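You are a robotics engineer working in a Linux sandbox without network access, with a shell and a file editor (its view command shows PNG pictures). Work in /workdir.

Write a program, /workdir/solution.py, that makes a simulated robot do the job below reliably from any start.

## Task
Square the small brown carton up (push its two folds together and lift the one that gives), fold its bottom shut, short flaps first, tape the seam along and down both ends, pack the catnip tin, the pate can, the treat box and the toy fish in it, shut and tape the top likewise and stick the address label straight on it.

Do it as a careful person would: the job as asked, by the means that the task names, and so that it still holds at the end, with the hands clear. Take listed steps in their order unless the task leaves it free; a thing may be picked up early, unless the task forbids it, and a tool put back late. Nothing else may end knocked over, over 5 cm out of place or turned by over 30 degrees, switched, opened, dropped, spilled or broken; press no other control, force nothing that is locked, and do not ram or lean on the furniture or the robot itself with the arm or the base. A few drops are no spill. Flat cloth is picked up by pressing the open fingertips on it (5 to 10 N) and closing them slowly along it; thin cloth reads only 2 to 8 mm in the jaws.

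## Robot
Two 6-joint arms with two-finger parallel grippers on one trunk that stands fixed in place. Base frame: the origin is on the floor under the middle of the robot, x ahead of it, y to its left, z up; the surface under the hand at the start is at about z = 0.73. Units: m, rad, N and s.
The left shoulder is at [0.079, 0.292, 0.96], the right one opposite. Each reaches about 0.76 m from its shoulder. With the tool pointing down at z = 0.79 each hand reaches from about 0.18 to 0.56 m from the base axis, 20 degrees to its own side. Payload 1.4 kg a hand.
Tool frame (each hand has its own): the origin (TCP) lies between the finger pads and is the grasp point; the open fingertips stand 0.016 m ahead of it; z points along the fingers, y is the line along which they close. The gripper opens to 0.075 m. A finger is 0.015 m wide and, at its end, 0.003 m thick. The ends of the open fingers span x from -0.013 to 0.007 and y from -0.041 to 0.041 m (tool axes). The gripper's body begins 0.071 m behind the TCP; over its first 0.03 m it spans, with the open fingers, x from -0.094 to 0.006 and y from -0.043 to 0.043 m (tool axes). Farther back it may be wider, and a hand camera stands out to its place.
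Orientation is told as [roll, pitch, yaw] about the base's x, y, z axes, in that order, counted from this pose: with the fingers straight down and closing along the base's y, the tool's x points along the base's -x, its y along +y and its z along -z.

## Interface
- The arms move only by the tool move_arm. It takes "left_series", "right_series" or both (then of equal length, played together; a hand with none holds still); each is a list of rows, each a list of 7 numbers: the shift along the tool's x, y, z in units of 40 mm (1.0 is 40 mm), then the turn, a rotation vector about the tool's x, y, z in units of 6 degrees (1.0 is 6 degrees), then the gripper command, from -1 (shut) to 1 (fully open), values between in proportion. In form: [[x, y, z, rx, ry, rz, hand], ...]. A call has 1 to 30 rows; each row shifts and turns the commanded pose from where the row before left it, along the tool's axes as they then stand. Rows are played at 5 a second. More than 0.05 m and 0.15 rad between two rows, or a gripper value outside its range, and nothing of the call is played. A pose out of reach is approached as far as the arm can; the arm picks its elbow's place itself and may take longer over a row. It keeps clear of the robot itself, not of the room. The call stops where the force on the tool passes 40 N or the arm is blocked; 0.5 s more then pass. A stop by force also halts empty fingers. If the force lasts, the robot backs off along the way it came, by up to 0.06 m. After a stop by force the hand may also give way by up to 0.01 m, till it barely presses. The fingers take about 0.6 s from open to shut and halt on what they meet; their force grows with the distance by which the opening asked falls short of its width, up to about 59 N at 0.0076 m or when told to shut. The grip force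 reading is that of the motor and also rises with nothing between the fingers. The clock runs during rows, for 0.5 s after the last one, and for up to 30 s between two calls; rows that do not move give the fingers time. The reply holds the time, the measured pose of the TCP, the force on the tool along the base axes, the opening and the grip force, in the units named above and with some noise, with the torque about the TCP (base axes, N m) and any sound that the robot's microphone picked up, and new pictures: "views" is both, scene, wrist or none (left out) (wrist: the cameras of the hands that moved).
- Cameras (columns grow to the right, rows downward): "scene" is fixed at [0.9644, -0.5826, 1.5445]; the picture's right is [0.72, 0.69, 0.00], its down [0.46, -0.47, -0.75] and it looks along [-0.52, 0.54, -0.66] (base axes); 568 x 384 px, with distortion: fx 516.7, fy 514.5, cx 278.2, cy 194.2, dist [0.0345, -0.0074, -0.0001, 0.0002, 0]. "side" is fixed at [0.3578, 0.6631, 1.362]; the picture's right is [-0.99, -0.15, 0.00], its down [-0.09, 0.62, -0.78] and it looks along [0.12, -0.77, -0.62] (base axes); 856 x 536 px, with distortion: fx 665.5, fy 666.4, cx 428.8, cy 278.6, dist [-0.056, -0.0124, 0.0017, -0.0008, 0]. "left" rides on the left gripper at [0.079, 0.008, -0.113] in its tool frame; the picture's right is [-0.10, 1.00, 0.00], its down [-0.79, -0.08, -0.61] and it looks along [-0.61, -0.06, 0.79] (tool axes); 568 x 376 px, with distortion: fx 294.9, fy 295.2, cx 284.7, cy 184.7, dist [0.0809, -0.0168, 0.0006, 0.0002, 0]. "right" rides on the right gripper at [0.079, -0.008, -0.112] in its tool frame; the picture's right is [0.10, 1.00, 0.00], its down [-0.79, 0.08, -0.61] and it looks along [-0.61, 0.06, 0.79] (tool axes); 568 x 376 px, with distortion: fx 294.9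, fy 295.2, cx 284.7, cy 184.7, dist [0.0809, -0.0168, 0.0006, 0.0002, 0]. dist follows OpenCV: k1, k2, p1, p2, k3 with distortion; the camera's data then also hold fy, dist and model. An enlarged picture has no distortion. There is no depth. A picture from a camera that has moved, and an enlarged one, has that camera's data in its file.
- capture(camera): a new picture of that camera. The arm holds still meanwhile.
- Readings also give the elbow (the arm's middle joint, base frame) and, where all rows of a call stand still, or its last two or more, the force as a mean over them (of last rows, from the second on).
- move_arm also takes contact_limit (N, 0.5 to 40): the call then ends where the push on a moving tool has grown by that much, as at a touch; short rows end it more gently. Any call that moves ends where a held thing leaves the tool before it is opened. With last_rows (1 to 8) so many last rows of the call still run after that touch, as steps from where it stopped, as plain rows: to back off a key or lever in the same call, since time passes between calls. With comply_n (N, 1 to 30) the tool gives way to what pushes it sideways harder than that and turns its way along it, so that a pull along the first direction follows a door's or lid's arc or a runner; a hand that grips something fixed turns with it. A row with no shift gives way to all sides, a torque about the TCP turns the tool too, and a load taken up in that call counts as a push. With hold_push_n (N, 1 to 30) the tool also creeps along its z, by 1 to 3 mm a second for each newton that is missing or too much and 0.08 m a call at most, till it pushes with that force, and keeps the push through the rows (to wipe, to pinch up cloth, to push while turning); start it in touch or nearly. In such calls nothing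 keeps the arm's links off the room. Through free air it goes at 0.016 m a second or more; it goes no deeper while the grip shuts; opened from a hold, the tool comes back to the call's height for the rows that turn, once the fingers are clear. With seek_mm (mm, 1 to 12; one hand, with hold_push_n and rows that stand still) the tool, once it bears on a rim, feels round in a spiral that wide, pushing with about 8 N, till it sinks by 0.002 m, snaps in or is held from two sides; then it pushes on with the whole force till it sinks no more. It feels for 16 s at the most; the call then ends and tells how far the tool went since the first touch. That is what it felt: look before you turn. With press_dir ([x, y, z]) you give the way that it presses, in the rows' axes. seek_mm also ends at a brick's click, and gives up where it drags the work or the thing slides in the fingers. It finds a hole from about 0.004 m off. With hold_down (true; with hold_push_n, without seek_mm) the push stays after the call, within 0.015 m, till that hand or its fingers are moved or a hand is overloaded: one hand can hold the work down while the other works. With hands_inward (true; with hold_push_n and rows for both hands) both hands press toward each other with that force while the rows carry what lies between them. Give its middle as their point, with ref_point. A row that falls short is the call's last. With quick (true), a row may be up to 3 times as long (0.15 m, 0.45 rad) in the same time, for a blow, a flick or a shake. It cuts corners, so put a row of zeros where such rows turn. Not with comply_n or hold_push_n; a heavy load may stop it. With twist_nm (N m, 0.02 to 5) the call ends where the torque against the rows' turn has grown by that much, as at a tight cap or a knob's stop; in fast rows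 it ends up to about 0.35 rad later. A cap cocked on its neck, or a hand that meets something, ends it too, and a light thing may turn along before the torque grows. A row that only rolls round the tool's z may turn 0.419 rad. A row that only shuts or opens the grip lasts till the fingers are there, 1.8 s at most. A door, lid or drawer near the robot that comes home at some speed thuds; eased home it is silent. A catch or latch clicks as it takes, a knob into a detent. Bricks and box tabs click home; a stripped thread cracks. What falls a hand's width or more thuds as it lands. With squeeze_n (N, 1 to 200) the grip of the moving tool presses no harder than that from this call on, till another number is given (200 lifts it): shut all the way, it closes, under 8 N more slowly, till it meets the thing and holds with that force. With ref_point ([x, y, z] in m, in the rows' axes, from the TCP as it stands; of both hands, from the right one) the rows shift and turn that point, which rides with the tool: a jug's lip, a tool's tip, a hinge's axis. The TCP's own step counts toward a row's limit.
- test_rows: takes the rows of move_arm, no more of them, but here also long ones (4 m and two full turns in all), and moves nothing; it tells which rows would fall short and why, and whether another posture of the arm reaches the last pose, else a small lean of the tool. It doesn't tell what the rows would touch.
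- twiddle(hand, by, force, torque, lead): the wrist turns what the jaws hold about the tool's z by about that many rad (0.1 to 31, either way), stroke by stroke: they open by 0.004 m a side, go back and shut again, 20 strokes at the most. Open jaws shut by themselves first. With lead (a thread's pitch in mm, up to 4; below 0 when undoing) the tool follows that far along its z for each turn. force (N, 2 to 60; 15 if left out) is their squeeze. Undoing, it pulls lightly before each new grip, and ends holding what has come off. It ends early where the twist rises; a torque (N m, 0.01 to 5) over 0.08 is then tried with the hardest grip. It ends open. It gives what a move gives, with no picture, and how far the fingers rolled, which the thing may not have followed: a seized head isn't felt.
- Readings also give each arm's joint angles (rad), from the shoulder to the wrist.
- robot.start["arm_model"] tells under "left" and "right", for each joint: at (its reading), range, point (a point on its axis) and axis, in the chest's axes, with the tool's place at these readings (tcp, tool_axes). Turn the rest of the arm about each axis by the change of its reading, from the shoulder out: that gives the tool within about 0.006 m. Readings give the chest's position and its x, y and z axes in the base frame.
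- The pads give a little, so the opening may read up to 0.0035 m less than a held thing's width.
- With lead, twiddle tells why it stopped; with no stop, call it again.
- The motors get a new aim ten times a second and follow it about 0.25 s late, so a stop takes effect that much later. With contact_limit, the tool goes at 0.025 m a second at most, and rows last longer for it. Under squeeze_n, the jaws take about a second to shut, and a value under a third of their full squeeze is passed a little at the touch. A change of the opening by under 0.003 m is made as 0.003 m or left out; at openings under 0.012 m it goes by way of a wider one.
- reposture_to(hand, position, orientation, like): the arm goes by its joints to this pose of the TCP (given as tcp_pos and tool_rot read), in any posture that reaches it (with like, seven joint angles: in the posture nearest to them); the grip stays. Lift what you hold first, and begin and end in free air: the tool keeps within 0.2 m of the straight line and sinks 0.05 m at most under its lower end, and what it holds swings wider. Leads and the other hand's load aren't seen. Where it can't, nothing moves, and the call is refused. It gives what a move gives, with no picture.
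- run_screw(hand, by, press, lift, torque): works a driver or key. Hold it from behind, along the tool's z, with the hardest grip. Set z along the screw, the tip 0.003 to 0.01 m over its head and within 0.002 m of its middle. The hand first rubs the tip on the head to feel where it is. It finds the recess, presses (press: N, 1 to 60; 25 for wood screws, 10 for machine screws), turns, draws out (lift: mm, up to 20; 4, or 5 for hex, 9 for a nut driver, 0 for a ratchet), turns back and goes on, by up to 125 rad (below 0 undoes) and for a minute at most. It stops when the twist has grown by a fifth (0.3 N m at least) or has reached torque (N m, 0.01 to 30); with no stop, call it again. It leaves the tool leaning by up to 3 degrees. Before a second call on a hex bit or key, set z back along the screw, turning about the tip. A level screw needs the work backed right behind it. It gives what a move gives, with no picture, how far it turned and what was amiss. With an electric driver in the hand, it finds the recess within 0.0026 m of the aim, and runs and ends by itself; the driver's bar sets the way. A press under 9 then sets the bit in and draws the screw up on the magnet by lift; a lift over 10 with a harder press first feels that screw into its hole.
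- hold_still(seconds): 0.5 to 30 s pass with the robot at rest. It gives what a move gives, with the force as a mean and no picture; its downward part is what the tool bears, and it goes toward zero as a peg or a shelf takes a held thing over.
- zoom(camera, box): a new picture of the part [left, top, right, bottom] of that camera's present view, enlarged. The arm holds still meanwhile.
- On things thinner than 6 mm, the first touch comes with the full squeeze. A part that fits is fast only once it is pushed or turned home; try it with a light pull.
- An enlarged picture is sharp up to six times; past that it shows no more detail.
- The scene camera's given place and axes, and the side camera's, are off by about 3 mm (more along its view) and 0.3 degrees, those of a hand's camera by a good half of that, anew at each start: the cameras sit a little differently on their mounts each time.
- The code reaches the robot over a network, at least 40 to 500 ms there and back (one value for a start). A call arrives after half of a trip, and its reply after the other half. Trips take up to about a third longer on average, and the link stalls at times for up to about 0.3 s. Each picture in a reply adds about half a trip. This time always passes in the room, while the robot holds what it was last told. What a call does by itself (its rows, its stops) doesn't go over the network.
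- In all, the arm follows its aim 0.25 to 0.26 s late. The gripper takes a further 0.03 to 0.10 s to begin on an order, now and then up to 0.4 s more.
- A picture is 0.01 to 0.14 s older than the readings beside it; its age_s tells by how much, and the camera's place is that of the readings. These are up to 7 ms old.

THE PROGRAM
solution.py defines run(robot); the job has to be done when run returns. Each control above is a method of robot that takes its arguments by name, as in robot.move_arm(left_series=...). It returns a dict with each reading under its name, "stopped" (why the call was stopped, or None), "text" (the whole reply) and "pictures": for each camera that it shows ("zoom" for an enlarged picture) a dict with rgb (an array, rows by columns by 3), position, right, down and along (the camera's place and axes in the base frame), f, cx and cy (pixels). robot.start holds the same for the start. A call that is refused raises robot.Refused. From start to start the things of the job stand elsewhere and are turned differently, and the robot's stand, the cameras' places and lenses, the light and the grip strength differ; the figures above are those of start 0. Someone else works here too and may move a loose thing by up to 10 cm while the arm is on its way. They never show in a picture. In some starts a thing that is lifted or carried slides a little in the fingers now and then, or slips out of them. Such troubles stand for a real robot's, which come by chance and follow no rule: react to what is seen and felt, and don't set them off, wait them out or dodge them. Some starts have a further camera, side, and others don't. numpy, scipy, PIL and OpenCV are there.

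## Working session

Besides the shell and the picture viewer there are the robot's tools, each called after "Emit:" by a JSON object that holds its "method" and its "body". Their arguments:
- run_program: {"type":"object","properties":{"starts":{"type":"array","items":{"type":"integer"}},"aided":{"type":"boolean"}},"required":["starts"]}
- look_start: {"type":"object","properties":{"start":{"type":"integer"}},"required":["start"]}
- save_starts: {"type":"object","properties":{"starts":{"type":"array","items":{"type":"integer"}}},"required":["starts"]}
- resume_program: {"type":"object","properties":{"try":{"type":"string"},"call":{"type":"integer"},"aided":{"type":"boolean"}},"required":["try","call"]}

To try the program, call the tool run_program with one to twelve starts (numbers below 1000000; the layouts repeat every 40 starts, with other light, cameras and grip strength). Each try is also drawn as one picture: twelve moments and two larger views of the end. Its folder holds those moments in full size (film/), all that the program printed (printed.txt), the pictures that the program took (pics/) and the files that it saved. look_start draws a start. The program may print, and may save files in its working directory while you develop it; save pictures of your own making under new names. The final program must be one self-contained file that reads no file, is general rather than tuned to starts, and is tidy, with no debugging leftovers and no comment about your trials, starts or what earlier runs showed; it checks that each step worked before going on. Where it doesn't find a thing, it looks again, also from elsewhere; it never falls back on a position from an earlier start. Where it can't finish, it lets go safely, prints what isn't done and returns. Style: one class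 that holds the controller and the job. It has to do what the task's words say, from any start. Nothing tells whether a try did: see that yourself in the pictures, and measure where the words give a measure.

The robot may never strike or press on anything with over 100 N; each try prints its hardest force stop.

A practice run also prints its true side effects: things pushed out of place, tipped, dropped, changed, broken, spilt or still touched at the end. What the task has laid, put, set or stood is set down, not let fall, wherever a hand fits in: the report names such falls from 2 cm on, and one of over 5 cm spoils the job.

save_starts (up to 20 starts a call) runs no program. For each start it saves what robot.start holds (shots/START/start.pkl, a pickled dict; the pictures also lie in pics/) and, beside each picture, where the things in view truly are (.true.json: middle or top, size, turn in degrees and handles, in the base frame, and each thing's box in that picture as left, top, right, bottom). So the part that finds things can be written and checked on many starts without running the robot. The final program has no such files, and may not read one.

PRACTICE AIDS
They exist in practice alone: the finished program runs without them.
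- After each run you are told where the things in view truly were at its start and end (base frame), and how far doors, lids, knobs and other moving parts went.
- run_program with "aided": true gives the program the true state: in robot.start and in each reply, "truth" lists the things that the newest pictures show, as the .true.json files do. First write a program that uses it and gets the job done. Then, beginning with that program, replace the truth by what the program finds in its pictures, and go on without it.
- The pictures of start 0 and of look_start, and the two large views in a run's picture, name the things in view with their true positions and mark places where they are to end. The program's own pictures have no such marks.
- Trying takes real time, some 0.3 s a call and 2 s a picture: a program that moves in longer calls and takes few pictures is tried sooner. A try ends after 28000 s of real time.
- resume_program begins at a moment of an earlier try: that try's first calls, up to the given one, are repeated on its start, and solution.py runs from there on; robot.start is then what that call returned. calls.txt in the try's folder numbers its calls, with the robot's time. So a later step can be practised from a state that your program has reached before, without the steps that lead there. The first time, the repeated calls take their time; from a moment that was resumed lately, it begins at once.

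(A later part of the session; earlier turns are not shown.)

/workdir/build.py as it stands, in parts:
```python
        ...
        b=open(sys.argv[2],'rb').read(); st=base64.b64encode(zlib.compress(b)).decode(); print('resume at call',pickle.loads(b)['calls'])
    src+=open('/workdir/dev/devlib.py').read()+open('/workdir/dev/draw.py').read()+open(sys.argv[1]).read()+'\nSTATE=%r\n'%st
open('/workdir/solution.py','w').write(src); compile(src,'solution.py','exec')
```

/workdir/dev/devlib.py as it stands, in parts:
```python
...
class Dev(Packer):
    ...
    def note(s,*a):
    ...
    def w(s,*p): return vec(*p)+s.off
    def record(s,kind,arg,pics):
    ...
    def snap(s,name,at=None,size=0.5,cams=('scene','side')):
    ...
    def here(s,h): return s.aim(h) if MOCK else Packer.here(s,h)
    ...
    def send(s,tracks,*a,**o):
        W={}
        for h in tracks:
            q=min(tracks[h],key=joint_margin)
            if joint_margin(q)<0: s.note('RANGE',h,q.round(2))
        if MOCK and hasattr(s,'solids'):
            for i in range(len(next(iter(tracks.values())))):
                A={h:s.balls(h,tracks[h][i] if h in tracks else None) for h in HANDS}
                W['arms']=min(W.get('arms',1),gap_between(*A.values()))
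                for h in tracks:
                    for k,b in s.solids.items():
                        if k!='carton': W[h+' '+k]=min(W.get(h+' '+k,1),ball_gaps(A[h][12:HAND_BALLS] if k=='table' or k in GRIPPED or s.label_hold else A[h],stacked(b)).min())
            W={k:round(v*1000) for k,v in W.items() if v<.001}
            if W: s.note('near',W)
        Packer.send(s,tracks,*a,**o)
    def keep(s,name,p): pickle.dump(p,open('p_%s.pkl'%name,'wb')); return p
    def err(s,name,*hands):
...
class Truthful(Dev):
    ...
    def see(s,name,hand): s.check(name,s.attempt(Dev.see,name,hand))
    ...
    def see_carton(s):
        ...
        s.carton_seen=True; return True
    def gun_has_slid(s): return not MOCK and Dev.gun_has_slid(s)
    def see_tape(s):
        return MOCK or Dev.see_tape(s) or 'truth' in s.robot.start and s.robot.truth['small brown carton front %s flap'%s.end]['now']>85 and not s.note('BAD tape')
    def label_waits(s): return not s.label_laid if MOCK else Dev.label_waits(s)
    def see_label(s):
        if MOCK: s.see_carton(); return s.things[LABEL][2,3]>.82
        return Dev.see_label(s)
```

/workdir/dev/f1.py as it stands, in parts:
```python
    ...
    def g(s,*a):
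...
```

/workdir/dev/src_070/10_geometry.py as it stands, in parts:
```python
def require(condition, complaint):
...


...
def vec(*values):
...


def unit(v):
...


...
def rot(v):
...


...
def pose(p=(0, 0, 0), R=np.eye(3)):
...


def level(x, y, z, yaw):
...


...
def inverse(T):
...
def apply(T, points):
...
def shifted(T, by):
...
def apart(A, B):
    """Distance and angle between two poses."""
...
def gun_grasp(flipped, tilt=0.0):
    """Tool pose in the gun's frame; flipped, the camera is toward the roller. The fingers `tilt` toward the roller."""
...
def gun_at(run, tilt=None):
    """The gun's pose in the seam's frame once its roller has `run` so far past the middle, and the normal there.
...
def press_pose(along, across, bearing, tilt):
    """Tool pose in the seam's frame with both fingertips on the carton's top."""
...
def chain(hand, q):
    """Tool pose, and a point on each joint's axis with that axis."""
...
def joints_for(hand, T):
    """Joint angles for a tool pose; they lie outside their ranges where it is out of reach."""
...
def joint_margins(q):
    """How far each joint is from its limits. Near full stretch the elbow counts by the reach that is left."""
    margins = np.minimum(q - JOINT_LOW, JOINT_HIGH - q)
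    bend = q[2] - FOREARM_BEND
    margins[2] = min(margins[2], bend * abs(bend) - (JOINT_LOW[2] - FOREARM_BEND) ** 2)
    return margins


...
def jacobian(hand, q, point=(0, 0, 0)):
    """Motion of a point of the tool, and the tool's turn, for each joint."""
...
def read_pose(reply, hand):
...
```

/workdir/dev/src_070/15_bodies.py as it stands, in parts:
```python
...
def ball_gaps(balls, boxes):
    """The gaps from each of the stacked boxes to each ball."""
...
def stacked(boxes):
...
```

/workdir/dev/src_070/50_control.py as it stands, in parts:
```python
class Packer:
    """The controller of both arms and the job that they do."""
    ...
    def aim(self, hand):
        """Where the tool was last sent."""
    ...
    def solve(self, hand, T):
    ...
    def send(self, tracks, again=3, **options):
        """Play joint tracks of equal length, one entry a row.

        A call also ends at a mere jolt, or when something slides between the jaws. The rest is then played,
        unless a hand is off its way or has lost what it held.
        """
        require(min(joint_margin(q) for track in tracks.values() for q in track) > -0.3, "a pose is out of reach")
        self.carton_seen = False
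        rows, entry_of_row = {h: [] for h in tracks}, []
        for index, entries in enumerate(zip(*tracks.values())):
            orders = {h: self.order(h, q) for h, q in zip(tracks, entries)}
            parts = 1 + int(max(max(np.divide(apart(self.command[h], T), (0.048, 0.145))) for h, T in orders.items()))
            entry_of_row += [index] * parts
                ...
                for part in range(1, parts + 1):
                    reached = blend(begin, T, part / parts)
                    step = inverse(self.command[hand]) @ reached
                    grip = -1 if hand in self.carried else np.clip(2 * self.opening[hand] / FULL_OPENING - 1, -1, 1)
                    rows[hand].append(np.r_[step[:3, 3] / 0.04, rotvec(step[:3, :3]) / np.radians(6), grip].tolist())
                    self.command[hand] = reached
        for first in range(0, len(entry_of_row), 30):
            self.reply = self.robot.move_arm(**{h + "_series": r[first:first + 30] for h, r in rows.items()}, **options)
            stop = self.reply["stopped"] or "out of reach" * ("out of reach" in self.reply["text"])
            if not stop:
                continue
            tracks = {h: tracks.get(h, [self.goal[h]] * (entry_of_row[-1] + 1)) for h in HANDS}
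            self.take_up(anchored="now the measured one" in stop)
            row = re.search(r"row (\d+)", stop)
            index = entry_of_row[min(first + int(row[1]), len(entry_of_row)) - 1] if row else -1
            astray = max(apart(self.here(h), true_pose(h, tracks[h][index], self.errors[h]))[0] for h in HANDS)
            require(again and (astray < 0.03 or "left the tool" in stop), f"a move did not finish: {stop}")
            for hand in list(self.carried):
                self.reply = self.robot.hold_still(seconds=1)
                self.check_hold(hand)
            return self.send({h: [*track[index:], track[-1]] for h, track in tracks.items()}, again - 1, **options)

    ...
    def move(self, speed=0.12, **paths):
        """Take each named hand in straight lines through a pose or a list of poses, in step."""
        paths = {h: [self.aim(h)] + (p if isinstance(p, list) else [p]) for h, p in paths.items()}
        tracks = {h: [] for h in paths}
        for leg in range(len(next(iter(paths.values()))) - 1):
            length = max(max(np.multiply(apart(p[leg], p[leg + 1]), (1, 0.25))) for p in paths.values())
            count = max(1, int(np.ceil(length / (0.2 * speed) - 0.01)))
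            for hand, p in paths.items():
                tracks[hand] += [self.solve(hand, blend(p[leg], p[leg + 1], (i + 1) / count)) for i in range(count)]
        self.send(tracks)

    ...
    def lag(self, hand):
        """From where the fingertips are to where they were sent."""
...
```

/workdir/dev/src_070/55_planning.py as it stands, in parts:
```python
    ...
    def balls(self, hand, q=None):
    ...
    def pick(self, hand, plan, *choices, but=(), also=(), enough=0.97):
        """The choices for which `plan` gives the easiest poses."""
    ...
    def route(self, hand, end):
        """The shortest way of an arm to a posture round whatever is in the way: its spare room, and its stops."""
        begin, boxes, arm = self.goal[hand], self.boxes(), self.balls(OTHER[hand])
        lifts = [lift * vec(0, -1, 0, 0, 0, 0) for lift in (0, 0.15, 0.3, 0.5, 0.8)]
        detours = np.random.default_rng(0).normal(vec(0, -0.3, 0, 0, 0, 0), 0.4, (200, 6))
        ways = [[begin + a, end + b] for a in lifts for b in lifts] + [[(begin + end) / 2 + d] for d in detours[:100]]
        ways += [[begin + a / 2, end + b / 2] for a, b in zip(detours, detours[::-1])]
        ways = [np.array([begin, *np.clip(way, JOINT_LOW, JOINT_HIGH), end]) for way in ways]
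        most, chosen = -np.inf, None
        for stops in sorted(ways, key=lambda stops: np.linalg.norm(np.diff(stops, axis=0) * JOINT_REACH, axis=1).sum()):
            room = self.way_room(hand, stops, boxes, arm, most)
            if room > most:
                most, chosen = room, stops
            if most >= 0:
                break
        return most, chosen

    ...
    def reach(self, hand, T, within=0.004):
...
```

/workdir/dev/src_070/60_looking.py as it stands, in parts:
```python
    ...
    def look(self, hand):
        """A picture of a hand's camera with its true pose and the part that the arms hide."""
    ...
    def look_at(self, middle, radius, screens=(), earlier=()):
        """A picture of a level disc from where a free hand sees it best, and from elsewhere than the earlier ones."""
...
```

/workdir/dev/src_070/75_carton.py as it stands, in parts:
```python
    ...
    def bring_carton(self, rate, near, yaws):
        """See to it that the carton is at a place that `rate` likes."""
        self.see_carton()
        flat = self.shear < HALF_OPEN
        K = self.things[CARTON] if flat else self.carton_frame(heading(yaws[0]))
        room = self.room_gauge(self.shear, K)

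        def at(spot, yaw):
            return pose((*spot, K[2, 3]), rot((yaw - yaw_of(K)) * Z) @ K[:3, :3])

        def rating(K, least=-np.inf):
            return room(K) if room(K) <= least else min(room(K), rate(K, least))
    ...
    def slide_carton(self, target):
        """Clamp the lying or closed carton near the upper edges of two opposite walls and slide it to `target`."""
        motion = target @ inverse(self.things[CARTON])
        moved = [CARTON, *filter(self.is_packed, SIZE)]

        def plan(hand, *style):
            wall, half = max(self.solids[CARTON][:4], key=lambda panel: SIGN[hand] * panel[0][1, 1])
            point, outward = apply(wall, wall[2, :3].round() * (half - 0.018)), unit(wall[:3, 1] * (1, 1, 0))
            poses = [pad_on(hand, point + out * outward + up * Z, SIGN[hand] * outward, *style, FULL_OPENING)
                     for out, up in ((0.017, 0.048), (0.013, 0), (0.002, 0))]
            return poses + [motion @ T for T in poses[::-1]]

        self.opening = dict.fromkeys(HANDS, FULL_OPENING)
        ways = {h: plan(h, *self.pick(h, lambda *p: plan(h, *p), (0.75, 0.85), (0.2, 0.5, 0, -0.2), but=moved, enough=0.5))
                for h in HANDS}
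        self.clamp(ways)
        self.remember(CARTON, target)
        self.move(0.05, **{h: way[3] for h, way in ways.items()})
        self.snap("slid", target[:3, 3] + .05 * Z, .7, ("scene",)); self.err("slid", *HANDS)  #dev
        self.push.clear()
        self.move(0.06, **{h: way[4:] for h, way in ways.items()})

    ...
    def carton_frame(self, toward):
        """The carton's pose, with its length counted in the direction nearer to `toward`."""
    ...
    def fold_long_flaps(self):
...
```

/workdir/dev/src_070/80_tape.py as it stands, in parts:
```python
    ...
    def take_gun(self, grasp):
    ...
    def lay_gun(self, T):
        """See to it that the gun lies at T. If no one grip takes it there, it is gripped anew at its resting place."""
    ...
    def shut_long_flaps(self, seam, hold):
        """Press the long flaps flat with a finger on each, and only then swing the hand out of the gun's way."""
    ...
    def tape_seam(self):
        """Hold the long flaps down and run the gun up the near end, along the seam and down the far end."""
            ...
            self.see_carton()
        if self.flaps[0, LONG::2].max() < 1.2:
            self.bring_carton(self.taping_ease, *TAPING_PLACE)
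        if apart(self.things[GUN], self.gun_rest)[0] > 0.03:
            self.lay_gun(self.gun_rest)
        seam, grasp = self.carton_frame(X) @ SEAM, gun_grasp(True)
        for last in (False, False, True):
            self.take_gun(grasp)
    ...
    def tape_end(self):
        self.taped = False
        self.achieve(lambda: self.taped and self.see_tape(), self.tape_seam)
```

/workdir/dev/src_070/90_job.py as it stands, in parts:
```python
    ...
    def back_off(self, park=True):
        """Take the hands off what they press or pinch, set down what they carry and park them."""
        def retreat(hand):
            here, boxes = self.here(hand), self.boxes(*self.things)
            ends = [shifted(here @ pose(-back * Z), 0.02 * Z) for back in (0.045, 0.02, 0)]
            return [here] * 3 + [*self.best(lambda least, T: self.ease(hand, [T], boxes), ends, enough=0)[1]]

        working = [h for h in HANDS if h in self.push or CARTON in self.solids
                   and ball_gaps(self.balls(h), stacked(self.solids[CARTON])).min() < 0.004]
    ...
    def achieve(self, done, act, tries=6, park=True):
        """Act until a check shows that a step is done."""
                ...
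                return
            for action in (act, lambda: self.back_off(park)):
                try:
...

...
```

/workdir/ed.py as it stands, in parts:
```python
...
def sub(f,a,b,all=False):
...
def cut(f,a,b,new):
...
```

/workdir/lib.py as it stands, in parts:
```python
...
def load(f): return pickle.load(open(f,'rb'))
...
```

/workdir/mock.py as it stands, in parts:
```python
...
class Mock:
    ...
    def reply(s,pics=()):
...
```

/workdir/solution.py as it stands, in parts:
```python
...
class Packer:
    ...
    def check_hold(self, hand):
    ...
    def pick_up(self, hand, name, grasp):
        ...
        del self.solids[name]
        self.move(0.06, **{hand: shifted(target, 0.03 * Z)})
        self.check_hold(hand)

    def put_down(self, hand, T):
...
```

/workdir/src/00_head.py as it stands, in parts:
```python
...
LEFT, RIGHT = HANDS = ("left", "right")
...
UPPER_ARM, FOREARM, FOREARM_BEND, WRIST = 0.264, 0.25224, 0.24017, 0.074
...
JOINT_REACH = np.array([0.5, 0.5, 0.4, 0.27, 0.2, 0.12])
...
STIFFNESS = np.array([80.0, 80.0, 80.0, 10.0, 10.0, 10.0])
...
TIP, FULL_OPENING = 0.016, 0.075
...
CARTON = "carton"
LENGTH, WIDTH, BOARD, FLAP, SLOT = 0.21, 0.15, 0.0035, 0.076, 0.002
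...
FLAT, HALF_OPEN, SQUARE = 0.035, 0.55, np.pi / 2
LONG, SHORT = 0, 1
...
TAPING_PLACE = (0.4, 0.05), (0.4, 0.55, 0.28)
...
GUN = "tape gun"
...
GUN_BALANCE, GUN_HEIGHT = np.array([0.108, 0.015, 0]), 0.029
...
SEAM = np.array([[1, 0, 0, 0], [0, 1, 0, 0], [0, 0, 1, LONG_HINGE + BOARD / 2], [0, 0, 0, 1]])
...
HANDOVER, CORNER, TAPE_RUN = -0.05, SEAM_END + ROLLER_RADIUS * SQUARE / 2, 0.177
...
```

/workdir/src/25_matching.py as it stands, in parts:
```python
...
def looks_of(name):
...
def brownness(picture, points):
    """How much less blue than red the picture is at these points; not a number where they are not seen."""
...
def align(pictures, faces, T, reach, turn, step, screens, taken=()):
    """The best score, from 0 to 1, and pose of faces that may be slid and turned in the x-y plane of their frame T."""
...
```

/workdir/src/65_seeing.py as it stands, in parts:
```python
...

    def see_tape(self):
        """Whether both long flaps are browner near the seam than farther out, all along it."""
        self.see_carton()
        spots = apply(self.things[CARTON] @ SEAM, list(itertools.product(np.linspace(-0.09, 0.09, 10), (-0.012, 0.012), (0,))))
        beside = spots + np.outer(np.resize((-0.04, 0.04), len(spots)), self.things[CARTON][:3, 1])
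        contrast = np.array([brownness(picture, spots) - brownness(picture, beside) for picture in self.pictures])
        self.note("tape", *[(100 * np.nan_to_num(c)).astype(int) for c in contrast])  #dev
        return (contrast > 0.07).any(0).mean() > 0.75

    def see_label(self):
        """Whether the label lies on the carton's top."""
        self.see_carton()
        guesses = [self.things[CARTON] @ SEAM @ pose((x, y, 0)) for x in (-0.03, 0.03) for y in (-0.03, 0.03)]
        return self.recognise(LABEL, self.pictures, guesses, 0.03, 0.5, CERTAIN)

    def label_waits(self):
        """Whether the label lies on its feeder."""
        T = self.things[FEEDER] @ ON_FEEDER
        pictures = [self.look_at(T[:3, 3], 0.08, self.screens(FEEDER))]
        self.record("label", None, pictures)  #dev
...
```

```bash
cd /workdir && cat w/st.py | head -20; cat > w/q6.py <<'E'
from w.st import *
for run,n in (('070_start49',None),('070_start151',None),('070_start81',None)):
    s=Packer.__new__(Packer); s.__dict__.update(load('runs/%s/ck_7.pkl'%run)); s.note=lambda *a:None
    grasp=gun_grasp(True); seam=s.carton_frame(X)@SEAM
    s.goal[LEFT]=s.solve(LEFT,shifted(s.things[GUN]@grasp,.03*Z)); s.carried[LEFT]=GUN,grasp; del s.solids[GUN]
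    end=s.solve(LEFT,seam @ shifted(gun_at(-CORNER)[0], vec(-0.035, 0.09, 0.07)) @ grasp)
    room,stops=s.route(LEFT,end); print(run,room); print(stops.round(2))
    way=np.vstack([np.linspace(a,b,1+int(abs(b-a)@JOINT_REACH/.015),endpoint=False) for a,b in zip(stops,stops[1:])]+[stops[-1]])
    o=[]
    for i in [0,1,2,3,4,6,8,10,*range(14,len(way)-10,12),-10,-8,-6,-4,-2,-1]:
        b=s.balls(LEFT,way[i]); g={k:ball_gaps(b,stacked(v)) for k,v in s.solids.items()}; k=min(g,key=lambda k:g[k].min())
        o.append('%d:%s%d/%.0f%s'%(i,k[:3],g[k].min(0).argmin(),g[k].min()*1000,(apply(chain(LEFT,way[i])[0]@inverse(grasp),GUN_BALANCE)*100).round().astype(int)))
    print(*o)
E
./r w/q6.py
```

```text
from lib import *
class Stub:
    Refused=KeyError
def restored(run,n=None,ck=None):
    """a Packer with the calibration of a run and the state of its last record up to call n"""
    d='/workdir/runs/'+run; s=Packer.__new__(Packer); cks=sorted(glob.glob(d+'/ck_*.pkl'),key=lambda f:load(f)['calls'])
    s.__dict__.update(load([f for f in cks if n is None or load(f)['calls']<=n][-1] if ck is None else d+'/ck_%d.pkl'%ck)); s.note=lambda *a:print(*a); s.robot=Stub()
    return s
def plan_view(s,extra=(),title='',k=700):
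    im=np.full((int(.75*k),int(1.1*k),3),255,np.uint8); f=lambda P:np.int32(np.c_[(.6-P[:,1])*k,(.85-P[:,0])*k])
    for v in np.arange(-.5,.9,.1):
        cv2.polylines(im,[f(np.array([[v,-1],[v,1]])),f(np.array([[-1,v],[1,v]]))],0,(235,235,235) if abs(v)>.01 and abs(v-.4)>.01 else (180,180,180))
    for name,boxes in [*s.solids.items(),*[('x',e) for e in extra]]:
        for C in box_corners(boxes): cv2.polylines(im,[cv2.convexHull(f(C))],1,{'carton':(0,100,200),'x':(255,0,255),'table':(0,160,0)}.get(name,(0,0,0)))
    cv2.putText(im,title,(3,14),0,.5,(0,0,0)); return im
070_start49 -0.003444029814605877
[[ 0.86  0.35  2.27  0.51  0.05 -1.12]
 [ 0.79 -0.2   2.38  0.67  0.16 -0.94]
 [-0.66 -0.61  2.2   0.08 -0.5  -0.41]
 [-0.76 -0.81  2.3   0.06 -0.36 -0.18]]
0:tab40/28[29 44 79] 1:tab40/30[29 44 79] 2:tab40/33[29 43 79] 3:tab40/35[29 43 80] 4:tab40/37[29 43 80] 6:tab40/42[29 43 81] 8:tab40/46[29 43 82] 10:sta18/50[29 43 82] 14:sta18/56[28 43 84] 26:sta50/61[27 42 87] 38:sta50/58[29 39 90] 50:sta50/56[33 35 92] 62:sta50/53[35 29 95] 74:sta50/50[36 23 99] 86:sta50/46[ 34  16 102] 98:car40/25[ 31  11 106] 110:sta50/38[ 27   6 109] 122:sta50/32[ 21   3 112] -10:sta50/24[ 21   3 113] -8:sta50/22[ 21   4 113] -6:sta50/21[ 21   4 113] -4:sta50/19[ 20   4 113] -2:sta50/17[ 20   4 113] -1:sta50/17[ 20   4 113]
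070_start151 -0.0013135603421949305
[[ 1.25  0.37  2.24  0.49  0.05 -1.08]
 [ 1.15  0.04  2.13  0.35  0.03 -1.09]
 [-1.02 -0.69  2.06 -0.08  0.42  0.02]
 [-1.17 -0.81  2.28  0.04  0.23 -0.12]]
0:tab40/26[23 53 79] 1:tab40/28[23 53 79] 2:tab40/30[24 54 80] 3:tab40/33[24 54 80] 4:tab40/35[24 55 81] 6:tab40/42[25 56 82] 8:tab40/48[26 57 83] 10:sta50/54[26 57 85] 14:sta50/56[28 59 88] 26:sta50/57[33 58 94] 38:sta50/57[38 53 96] 50:sta50/56[41 47 99] 62:sta50/54[ 44  40 102] 74:sta50/51[ 45  33 105] 86:sta50/47[ 45  27 108] 98:car40/39[ 43  20 111] 110:sta50/37[ 40  14 115] 122:sta50/31[ 35  10 118] 134:sta50/26[ 30   6 121] 146:sta50/24[ 26   4 121] -10:sta50/24[ 23   3 118] -8:sta50/24[ 22   3 117] -6:sta50/24[ 21   3 116] -4:sta50/24[ 20   2 115] -2:sta50/24[ 19   2 114] -1:sta50/24[ 19   2 114]
070_start81 -0.003968935245613987
[[ 0.85  0.34  2.29  0.52  0.01 -1.  ]
 [ 0.78 -0.21  2.4   0.68  0.12 -0.82]
 [-0.65 -0.6   2.2   0.09 -0.53 -0.27]
 [-0.76 -0.8   2.3   0.07 -0.38 -0.04]]
0:tab37/27[29 42 79] 1:tab40/30[29 42 80] 2:tab40/32[28 42 80] 3:tab40/34[28 42 80] 4:tab40/36[28 42 81] 6:tab40/41[28 42 81] 8:sta18/44[28 41 82] 10:sta18/47[28 41 82] 14:sta18/52[27 41 84] 26:sta50/58[26 40 87] 38:sta50/55[28 38 89] 50:sta50/52[32 34 92] 62:sta50/50[34 29 95] 74:sta50/46[35 23 98] 86:sta50/43[ 34  17 101] 98:car40/23[ 31  11 105] 110:sta50/35[ 27   6 108] 122:sta50/29[ 22   3 112] -10:sta50/23[ 22   4 112] -8:sta50/21[ 22   4 112] -6:sta50/20[ 22   4 112] -4:sta50/18[ 21   4 112] -2:sta50/17[ 21   5 112] -1:sta50/16[ 21   5 112]
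```

```bash
cd /workdir && grep -n "def shut_long_flaps" -A22 dev/src_069/80_tape.py | cut -d- -f2-; python3 w/p1.py 069 | cut -c1-190
```

```text
57:    def shut_long_flaps(self, seam, hold):
        """Press both long flaps down, with a finger on each. Uneven fingers show that one lies on the other's edge."""
        def at(picks, up):
            return shifted(seam @ press_pose(*picks), up * Z)

        gap = FLAP / 2 * (np.sin(self.flaps[0, 0]) - np.sin(self.flaps[0, 2]))
        astride = self.pick(RIGHT, lambda *picks: [at(picks, 0.018), at(picks, 0.07)], (hold[0], 0.02, 0), (gap,),
                            (0.3, 0.5, 0.8), (hold[3], 0.95, 1.1), but=(CARTON,), enough=0.3)
        self.reach(RIGHT, at(astride, 0.07))
        for attempt in range(3):
            if attempt:
                del self.push[RIGHT]
                self.move(0.06, right=[at(hold, 0.02), at(astride, 0.02)])
            self.move(right=at(astride, 0.045))
            for picks, up, force in ((astride, 0.03, 4), (astride, 0.018, 8), (hold, 0.018, 8), (hold, 0.008, 11), (hold, 0, 14)):
                self.push[RIGHT] = -force * Z, TIP * Z
                self.move(0.08, right=at(picks, up))
                self.err("shut", RIGHT)  #dev
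            if abs(self.here(RIGHT)[2, 1]) * FULL_OPENING < 0.0015:
                break
        require(abs(self.lag(RIGHT)[2]) < 0.018, "the long flaps do not close")

    def roller_place(self, seam):
24 306 (405 48 y24 f54/50) 0.83[0.06,0,1.1,0.95 ast 0.3 -3,-2,-4/0 -2,-1,-4/0 -2,-4,-8/-1 -2,-1,-2/1 -3,4,5/1 -> (404 50 y24 f90/90)
24 644 (408 47 y26 f54/54) 0.83[0.06,0,1.1,0.95 ast 0.3 -4,-1,-2/0 -3,-1,-4/-0 0,-5,-7/-1 -2,-2,-2/0 -1,3,6/1 -> (408 47 y25 f90/90)
28 283 (392 39 y24 f54/48) 0.83[0.06,0,1.1,0.95 ast 0.3 -1,-1,-1/-0 -1,-4,-4/-0 5,-6,-6/-2 2,-4,-3/-0 1,-1,4/0 TROUBLE TROUBLE -> (393 22 y21 f57/55)
28 354 (392 22 y22 f55/55) 0.83[0.06,0,1.1,0.95 ast 0.3 -3,-4,-4/-0 -3,-5,-6/-0 2,-5,-9/-2 1,-2,-3/-0 -1,4,4/1 -> (384 32 y26 f90/90)
28 692 (393 45 y24 f52/53) 0.83[0.06,0,1.1,0.95 ast 0.3 -1,-5,-3/-0 -1,-5,-4/-0 12,-12,-7/-4 13,-7,-2/-2 13,-2,6/-0 -5,-5,-5/-0 -1,-7,-4/-1 14,-15,-11/-4 14,-14,-2/-3 15,-14,5/-3 -13,-17,-26
28 751 (378 61 y30 f44/55) 0.55[0.06,0,1.1,0.95 ast 0.3 -1,-2,-4/0 -1,-4,-4/-0 13,-10,-6/-4 12,-9,3/-3 12,-9,8/-2 -5,-6,-7/0 -2,-10,-6/-1 -8,-28,-40/-4 -10,-27,-30/-3 -10,-26,-23/-3 -8,-12,-
28 820 (380 58 y34 f46/54) 1[0.06,0,1.22,0.95 ast 0.3 -2,-2,-3/0 -2,-2,-4/-0 16,-9,-7/-3 12,-7,-2/-1 3,-3,4/0 TROUBLE -> (400 43 y57 f54/54)
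30 299 (405 40 y24 f53/49) 0.83[0.06,0,1.1,0.95 ast 0.3 -1,0,-2/0 -2,-2,-5/-0 0,-4,-8/-1 -1,0,-3/0 -2,4,4/1 -> (402 44 y26 f90/90)
30 657 (405 49 y25 f48/54) 0.83[0.06,0,1.1,0.95 ast 0.3 -1,-2,-2/-0 -2,-2,-5/-0 -4,-5,-8/-1 -4,-2,-3/0 -4,2,4/1 -> (408 51 y25 f90/90)
32 321 (410 36 y24 f54/48) 0.83[0.06,0,1.1,0.95 ast 0.3 2,-8,-3/-1 2,-10,-4/-1 11,-7,-5/-3 4,-2,-2/-0 1,2,6/0 TROUBLE -> (419 47 y28 f90/90)
32 389 (418 46 y27 f68/63) 0.82[0.06,0,1.1,0.95 ast 0.3 -10,-9,-24/0 -5,-4,-12/-0 3,-6,-12/-1 2,-1,-3/1 1,2,5/1 -> (406 54 y35 f90/90)
32 755 (405 48 y25 f52/52) 0.83[0.06,0,1.1,0.95 ast 0.3 -2,-3,-1/-0 -2,-4,-3/-0 1,-5,-7/-1 -3,-2,-2/0 -3,0,5/1 -> (405 49 y24 f90/90)
34 274 (404 38 y25 f54/49) 0.83[0.06,0,1.1,0.95 ast 0.3 -1,0,-2/0 -2,-2,-5/-0 -1,-4,-8/-1 -4,-2,-4/0 -4,1,4/1 -> (394 44 y29 f90/90)
34 628 (404 45 y26 f53/53) 0.83[0.06,0,1.1,0.95 ast 0.3 -2,-4,-3/-0 -2,-5,-5/-1 2,-8,-7/-2 -1,-6,-4/-0 -2,-2,4/1 -> (405 47 y26 f90/90)
36 302 (402 41 y23 f54/53) 0.83[0.06,0,1.1,0.95 ast 0.3 0,-3,-4/-0 1,-5,-5/-0 3,-5,-8/-2 0,-2,-3/0 0,2,5/1 -> (400 44 y25 f90/90)
36 644 (403 50 y25 f52/52) 0.83[0.06,0,1.1,0.95 ast 0.3 0,-3,-3/-0 1,-4,-3/-1 4,-3,-7/-2 -1,-1,-2/0 -1,4,5/1 -> (405 51 y26 f90/90)
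37 300 (400 41 y24 f53/49) 0.83[0.06,0,1.1,0.95 ast 0.3 -2,-1,-2/0 -1,-2,-4/-0 7,-6,-6/-2 3,-4,-3/-0 2,0,5/0 -> (391 48 y28 f90/90)
37 659 (405 51 y26 f50/50) 0.83[0.06,0,1.1,0.95 ast 0.3 -1,-2,-1/-0 -1,-4,-2/-0 9,-6,-6/-3 5,-5,-2/-1 3,-1,5/-0 TROUBLE -> (414 42 y25 f54/53)
37 701 (414 42 y25 f54/53) 0.83[0.06,0,1.1,0.95 ast 0.3 -3,-4,-4/-0 -2,-5,-5/-0 7,-6,-7/-2 2,-3,-2/-0 2,0,5/-0 -> (411 41 y25 f90/90)
38 296 (401 40 y23 f53/48) 0.83[0.06,0,1.1,0.95 ast 0.3 -2,0,-1/0 -1,-1,-3/-0 3,-4,-6/-2 1,-2,-2/0 1,3,6/1 -> (396 44 y26 f90/90)
38 652 (399 48 y32 f50/52) 1[0.06,0,1.22,0.95 ast 0.3 0,-2,-2/-0 -1,-2,-3/-0 7,-2,-7/-2 0,-2,-2/0 -1,1,6/1 -> (399 49 y32 f90/90)
60 295 (401 41 y24 f54/48) 0.83[0.06,0,1.1,0.95 ast 0.3 0,0,-2/-0 0,-2,-3/-0 9,-4,-6/-2 5,-2,-2/-1 4,2,5/0 TROUBLE -> (401 26 y24 f55/55)
60 335 (401 26 y24 f55/55) 0.83[0.06,0,1.1,0.95 ast 0.3 -2,-4,-4/-0 -1,-4,-5/-0 5,-4,-7/-2 1,0,-3/0 2,4,5/0 -> (394 33 y29 f90/90)
60 739 (402 48 y25 f52/53) 0.83[0.06,0,1.1,0.95 ast 0.3 1,-2,-1/-0 0,-3,-4/-0 7,-5,-6/-2 3,-2,-2/-0 3,3,5/0 -> (404 49 y25 f90/90)
61 327 (405 42 y22 f53/49) 0.83[0.06,0,1.1,0.95 ast 0.3 -2,-1,-1/-0 -1,0,-3/-0 0,-4,-7/-1 0,-1,-2/0 0,3,6/1 -> (395 48 y27 f90/90)
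63 308 (410 40 y24 f55/47) 0.83[0.06,0,1.1,0.95 ast 0.3 -2,-1,0/0 -2,-2,-3/-0 6,-6,-6/-2 3,-4,-2/-1 2,1,6/0 -> (401 47 y28 f90/90)
63 646 (411 48 y25 f50/50) 0.83[0.06,0,1.1,0.95 ast 0.3 1,-2,-1/-0 -1,-2,-3/-0 8,-5,-6/-2 3,-3,-2/-0 3,0,5/0 -> (410 49 y25 f90/90)
79 320 (407 40 y24 f53/49) 0.83[0.06,0,1.1,0.95 ast 0.3 -2,-2,-1/-0 -3,-3,-4/-0 1,-6,-7/-2 -2,-2,-3/0 -2,1,5/1 -> (406 46 y25 f90/90)
79 693 (405 45 y24 f49/53) 0.83[0.06,0,1.1,0.95 ast 0.3 -1,-2,-3/-0 -2,-4,-4/-0 9,-11,-5/-4 8,-9,4/-2 8,-9,10/-2 TROUBLE -> (418 23 y58 f48/54)
```

```bash
cd /workdir && cat > /tmp/a.py <<'E'
from lib import *
for run,a,b in (('070_start151',793,800),('070_start44',302,308),('070_start49',296,302)):
  L=load('runs/%s/log.pkl'%run); print(run)
  for e in L:
    if a<=e['n']<=b:
        q=joints_for(RIGHT,read_pose(e['r'],RIGHT)); c=joints_for(RIGHT,e['command'][RIGHT]); g=e['goal'][RIGHT]
        tau=STIFFNESS*(c-q); W=np.linalg.solve(jacobian(RIGHT,q,TIP*Z).T,tau)
        print(e['n'],g.round(2),'q-g',((q-g)*1000).round(),'c-g',((c-g)*1000).round(),'W',W.round(1))
E
./r /tmp/a.py | sed -E 's/ +/ /g; s/\. / /g'
```

```text
070_start151Traceback (most recent call last):
  File "/tmp/a.py", line 6, in <module>
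    q=joints_for(RIGHT,read_pose(e['r'],RIGHT)); c=joints_for(RIGHT,e['command'][RIGHT]); g=e['goal'][RIGHT]
                                                                    ~^^^^^^^^^^^
KeyError: 'command'
```

```bash
cd /workdir && sed -i "s/e\['command'\]/e['cmd']/" /tmp/a.py; ./r /tmp/a.py | sed -E 's/ +/ /g; s/\. / /g'
```

```text
070_start151
793 [ 0.75 0.5 1.72 0.06 0.14 -0.02] q-g [ 3 -1 11 -9 -11 -6.] c-g [ -5 16 15 -27 -19 -21.] W [ 2.8 0.7 -3.4 0.3 -0.1 0.2]
794 [ 0.75 0.54 1.77 -0.03 0.14 -0.02] q-g [ 4 -1 3 5 -16 -6.] c-g [ -4 17 15 -25 -19 -19.] W [ 0.5 -1.7 -5 1.1 -0.7 0.2]
795 [ 0.75 0.57 1.79 -0.08 0.14 -0.01] q-g [ -4 3 7 -1 -20 -13.] c-g [ -4 44 34 47 -27 -20.] W [-0.2 0.1 -7.8 0.6 -0.6 -0 ]
796 [ 0.75 0.6 1.8 -0.12 0.14 -0.01] q-g [ -4 8 16 -23 -35 -18.] c-g [ 4 72 53 118 -33 -9.] W [ 1.5 3.2 -9.8 -0.3 0.3 -0.1]
797 [ 0.75 0.62 1.82 -0.16 0.14 -0.01] q-g [ -4 3 8 -16 -41 -17.] c-g [ 4 86 62 154 -37 -10.] W [ -0.4 1.5 -13.6 0.3 -0.3 -0.1]
798 [ 0.58 0.92 1.17 0.68 0.91 -0.94] q-g [ -7 -5 17 -45 -31 8.] c-g [ -8 72 17 57 -85 -17.] W [30.8 11.4 -5.3 -4.4 6 7.5]
799 [ 0.57 0.92 1.17 0.68 0.91 -0.95] q-g [ -7 2 -1 -24 -28 5.] c-g [ -8 92 28 72 -124 -19.] W [ 16.3 5.4 -10.6 -2.1 3.3 4.2]
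800 [ 0.57 0.93 1.17 0.68 0.92 -0.96] q-g [ -8 1 -5 -23 -23 5.] c-g [ -8 112 49 77 -162 -21.] W [ 7.5 2.1 -16 -0.6 1.5 2 ]
070_start44
302 [ 0.69 0.45 1.6 0.23 0.15 -0.07] q-g [ 9 -3 9 3 -9 -0.] c-g [ 8 16 16 -20 -12 -11.] W [ 2.1 1.3 -3.6 0.3 -0.2 0.1]
303 [ 0.69 0.46 1.64 0.18 0.15 -0.07] q-g [ 8 2 7 0 -12 -2.] c-g [ 3 44 37 52 -12 -12.] W [ 0.7 -0.8 -7.9 0.7 -0.4 0.2]
304 [ 0.69 0.48 1.67 0.14 0.15 -0.07] q-g [ 7 9 8 -1 -15 -6.] c-g [ 6 72 58 123 -23 -10.] W [ -0.7 -0.9 -11 0.6 -0.5 0 ]
305 [ 0.69 0.49 1.7 0.09 0.15 -0.07] q-g [ 6 2 9 -13 -15 -8.] c-g [ 6 86 67 159 -27 -10.] W [ 1.1 1 -13.3 0.2 -0.1 0 ]
306 [ 0.53 0.9 0.9 1.02 0.89 -1.03] q-g [ -2 16 -18 -56 -26 25.] c-g [ -8 72 17 51 -83 -15.] W [ 3.5 -2.4 -6.7 -0.4 1 1.8]
307 [ 0.52 0.91 0.9 1.03 0.89 -1.04] q-g [ 5 11 -14 -55 -29 14.] c-g [ -8 92 28 64 -121 -17.] W [10.2 -0.6 -8.5 -1.2 2.2 3 ]
308 [ 0.52 0.91 0.91 1.02 0.89 -1.05] q-g [ 3 9 -8 -64 -10 18.] c-g [ -8 112 63 64 -159 -18.] W [ -4.6 -5.6 -17.4 1.1 -0.7 -0.3]
070_start49
296 [ 0.75 0.35 1.72 0.09 -0.01 0.06] q-g [ 0 -5 3 5 -13 -5.] c-g [ -5 16 16 -24 -20 -14.] W [ 1.4 0 -5.5 0.8 -0.8 0.1]
297 [ 0.74 0.37 1.76 0.04 -0 0.06] q-g [ -3 4 4 10 -13 -5.] c-g [ -6 44 38 58 -12 -15.] W [-0.5 -1.5 -8.9 1 -1 0.2]
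298 [ 0.75 0.38 1.79 -0.01 -0.01 0.06] q-g [ -3 6 8 16 -15 -5.] c-g [ -3 72 60 140 -15 -12.] W [ -0.5 -0.5 -12.2 0.7 -0.9 0 ]
299 [ 0.75 0.4 1.82 -0.06 -0.01 0.06] q-g [ -4 6 -2 16 -15 -8.] c-g [ -2 85 70 181 -15 -12.] W [ -3.4 -2.8 -15.9 1.4 -1.6 -0 ]
300 [ 0.56 0.59 1.46 0.37 0.75 -0.64] q-g [ -5 3 5 -1 -14 6.] c-g [ -8 72 23 116 -56 -12.] W [14.4 5.4 -5 -2.4 2.7 2.9]
301 [ 0.55 0.59 1.47 0.38 0.75 -0.65] q-g [-5 4 1 10 -9 1.] c-g [ -8 92 59 153 -83 -12.] W [ 2 -0.1 -13.7 0.2 0.3 0.5]
302 [ 0.55 0.6 1.48 0.37 0.76 -0.66] q-g [-7 6 -7 16 -2 -3.] c-g [ -8 112 81 165 -110 -13.] W [ -7.2 -3.2 -20.7 2.2 -1.5 -1.4]
```

```bash
cd /workdir && grep -n "def fold_long_flaps" -A14 src/75_carton.py | cut -d- -f2-; cat > /tmp/e.py <<'E'
from ed import *
sub('10','''    """How far each joint is from its limits. Near full stretch the elbow counts by the reach that is left."""
''','''    """How far each joint is from its limits.

    The azimuth also counts by the wrist's distance from its axis, and the elbow by the reach that is left.
    """
''')
sub('10','''    bend = q[2] - FOREARM_BEND
    margins[2]''','''    bend = q[2] - FOREARM_BEND
    radius = UPPER_ARM * np.sin(q[1]) + FOREARM * np.sin(q[1] + bend) + WRIST * np.sin(q[1:4].sum())
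    margins[0] = min(margins[0], 7 * (radius - 0.035))
    margins[2]''')
sub('55','''        most, chosen = -np.inf, None
        for stops in sorted(''','''        ways = [stops for stops in ways if min(map(joint_margin, stops[1:-1])) > -0.01]
        most, chosen = -np.inf, None
        for stops in sorted(''')
sub('50','''"out of reach" * ("out of reach" in self.reply["text"])''','''"".join(re.findall("out of reach.*", self.reply["text"]))''')
sub('50','''unless a hand is off its way or has lost what it held.''','''unless a hand is off its way or has lost what it held, and the reason of the stop is returned.''')
sub('50','again - 1, **options)','again - 1, **options) or stop')
sub('50','''for i in range(count)]
        self.send(tracks)''','''for i in range(count)]
        return self.send(tracks)''')
sub('dev/devlib.py','        Packer.send(s,tracks,*a,**o)','        return Packer.send(s,tracks,*a,**o)')
sub('dev/devlib.py','    def gun_has_slid(s): return not MOCK and Dev.gun_has_slid(s)','    def gun_slide(s): return 0 if MOCK else Dev.gun_slide(s)')
sub('70','''        self.move(0.06, **{hand: shifted(target, 0.03 * Z)})
        self.check_hold(hand)
''','''        jolt = self.move(0.06, **{hand: shifted(target, 0.03 * Z)})
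        self.check_hold(hand)
        require(not jolt, f"the {name} has shifted in the hand")
''')
cut('65','    def gun_has_slid',None,'''    def gun_slide(self):
        """How far the hand's camera shows the gun to have slid in the jaws; endless if it is not recognised there."""
        pictures, T = [self.look(LEFT)], self.here(LEFT) @ inverse(self.carried[LEFT][1])
        self.record("grip", T, pictures)  #dev
        score, slide = max((align(pictures, looks_of(GUN), T @ pose(slide * X), 0, 0, 0.001, ())[0], slide)
                           for slide in np.linspace(-0.02, 0.02, 41))
        self.note("see grip", round(score, 2), round(slide * 1000))  #dev
        return abs(slide) if score > 0.3 else np.inf
''')
cut('65','    def see_tape','    def see_label','''    def see_tape(self):
        """Whether both long flaps differ in colour near the seam and farther out, all along it."""
        self.see_carton()
        seam, along = self.things[CARTON] @ SEAM, np.linspace(-0.09, 0.09, 10)
        spots = apply(seam, [(x, y, 0) for y in (-0.012, 0.012, -0.052, 0.052) for x in along])

        def shows_tape(picture):
            middle, beside = brownness(picture, spots).reshape(2, 2, -1)
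            return abs(middle - np.fmax(*beside)) > 0.08

        def is_shown():
            self.note("tape", [round(shows_tape(picture).mean(), 2) for picture in self.pictures])  #dev
            return np.any([shows_tape(picture) for picture in self.pictures], axis=0).mean() > 0.75

        if not is_shown():
            self.pictures.append(self.look_at(seam[:3, 3], 0.12, earlier=self.pictures))
        return is_shown()

''')
cut('80','    def shut_long_flaps','    def roller_place','''    def shut_long_flaps(self, seam, hold):
        """Press the far long flap down with one fingertip, and roll the hand about that till the near one is shut too."""
        flat, pivot = shifted(press_pose(*hold), 0.004 * Y), vec(0, -FULL_OPENING / 2, TIP)
        radius, ajar = WIDTH / 2 + apply(flat, pivot)[1], min(1.0, *self.flaps[0, LONG::2])

        def at(angle, roll, up=0.004):
            swing = radius * vec(0, np.sin(angle) - 1, np.cos(angle))
            return seam @ shifted(flat, swing + up * Z) @ pose(pivot, rot(roll * Z)) @ pose(-pivot)

        def press(force, share, *poses):
            self.push[RIGHT] = -force * Z, pivot * (1, share, 1)
            self.move(0.06, right=list(poses))
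            self.err("shut", RIGHT); self.snap("shut", seam[:3, 3], .35, ("scene",)) if force in (5, 14) else 0  #dev

        roll, = self.pick(RIGHT, lambda roll: [at(ajar, roll, 0.04), at(SQUARE, roll)], (1.05, 0.9, 0.75), but=(CARTON,), enough=0.3)
        self.reach(RIGHT, at(ajar, roll, 0.04), 0.003)
        self.move(0.08, right=at(ajar, roll))
        press(2, 1, at((ajar + SQUARE) / 2, roll))
        press(5, 1, at(SQUARE, roll), at(SQUARE, 0.6))
        press(8, 0.4, at(SQUARE, 0.25))
        press(11, 0.1, at(SQUARE, 0))
        press(14, 0, at(SQUARE, 0, 0))
        for _ in range(3):
            if abs(self.here(RIGHT)[2, 1]) > 0.015:
                press(14, 0, self.aim(RIGHT) @ level(0, 0, 0, -1.5 * self.here(RIGHT)[2, 1]))
        require(np.linalg.norm(self.lag(RIGHT)) < 0.018 and abs(self.here(RIGHT)[2, 1]) < 0.04, "the long flaps do not close")

    def raise_gun(self, T):
        """Bring the gun to T in the grip for taping. If it slides in the jaws on the way, it is gripped anew."""
        grasp = gun_grasp(True)
        for allowed in (0.0045, 0.0045, 0.007):
            if apart(self.things[GUN], self.gun_rest)[0] > 0.03:
                self.lay_gun(self.gun_rest)
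            self.take_gun(grasp)
            self.reach(LEFT, T @ grasp)
            if self.gun_slide() < allowed:
                return grasp
            self.put_down(LEFT, self.gun_rest)
            self.see(GUN, LEFT)
        raise RuntimeError("the tape gun keeps sliding in the hand")

''')
cut('80','        if self.flaps[0, LONG::2].max() < 1.2:','        self.see_carton()\n        require(apart(seam','''        if self.flaps[0, LONG::2].max() < 1.2:
            self.fold_long_flaps()
            self.bring_carton(self.taping_ease, *TAPING_PLACE)
        seam = self.carton_frame(X) @ SEAM
        grasp = self.raise_gun(seam @ shifted(gun_at(-CORNER)[0], vec(-0.035, 0.09, 0.07)))
''')
sub('80','self.achieve(lambda: self.taped and self.see_tape(), self.tape_seam)','self.achieve(lambda: self.taped and self.see_tape(), self.tape_seam, tries=8)')
sub('90','''            ends = [shifted(here @ pose(-back * Z), 0.02 * Z) for back in (0.045, 0.02, 0)]
''','''            ends = [shifted(here @ pose(-back * Z), 0.02 * Z) for back in (0.045, 0.02, 0)]
            if hand in pushes and unit(pushes[hand][0])[2] < -0.99:
                ends.insert(0, shifted(here, 0.065 * Z))
''')
sub('90','''        self.push.clear()
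        if working:''','''        pushes, self.push = self.push, {}
        if working:''')
sub('90','for action in (act, lambda: self.back_off(park)):','for action in [act] + [lambda: self.back_off(park)] * 2:')
E
./r /tmp/e.py
```

```text
567:    def fold_long_flaps(self):
        def fold():
            self.bring_carton(self.taping_ease, *TAPING_PLACE)
            self.fold_pair(LONG)

        self.achieve(lambda: self.see_carton() and self.flaps[0, LONG::2].min() > 0.7, fold)
```

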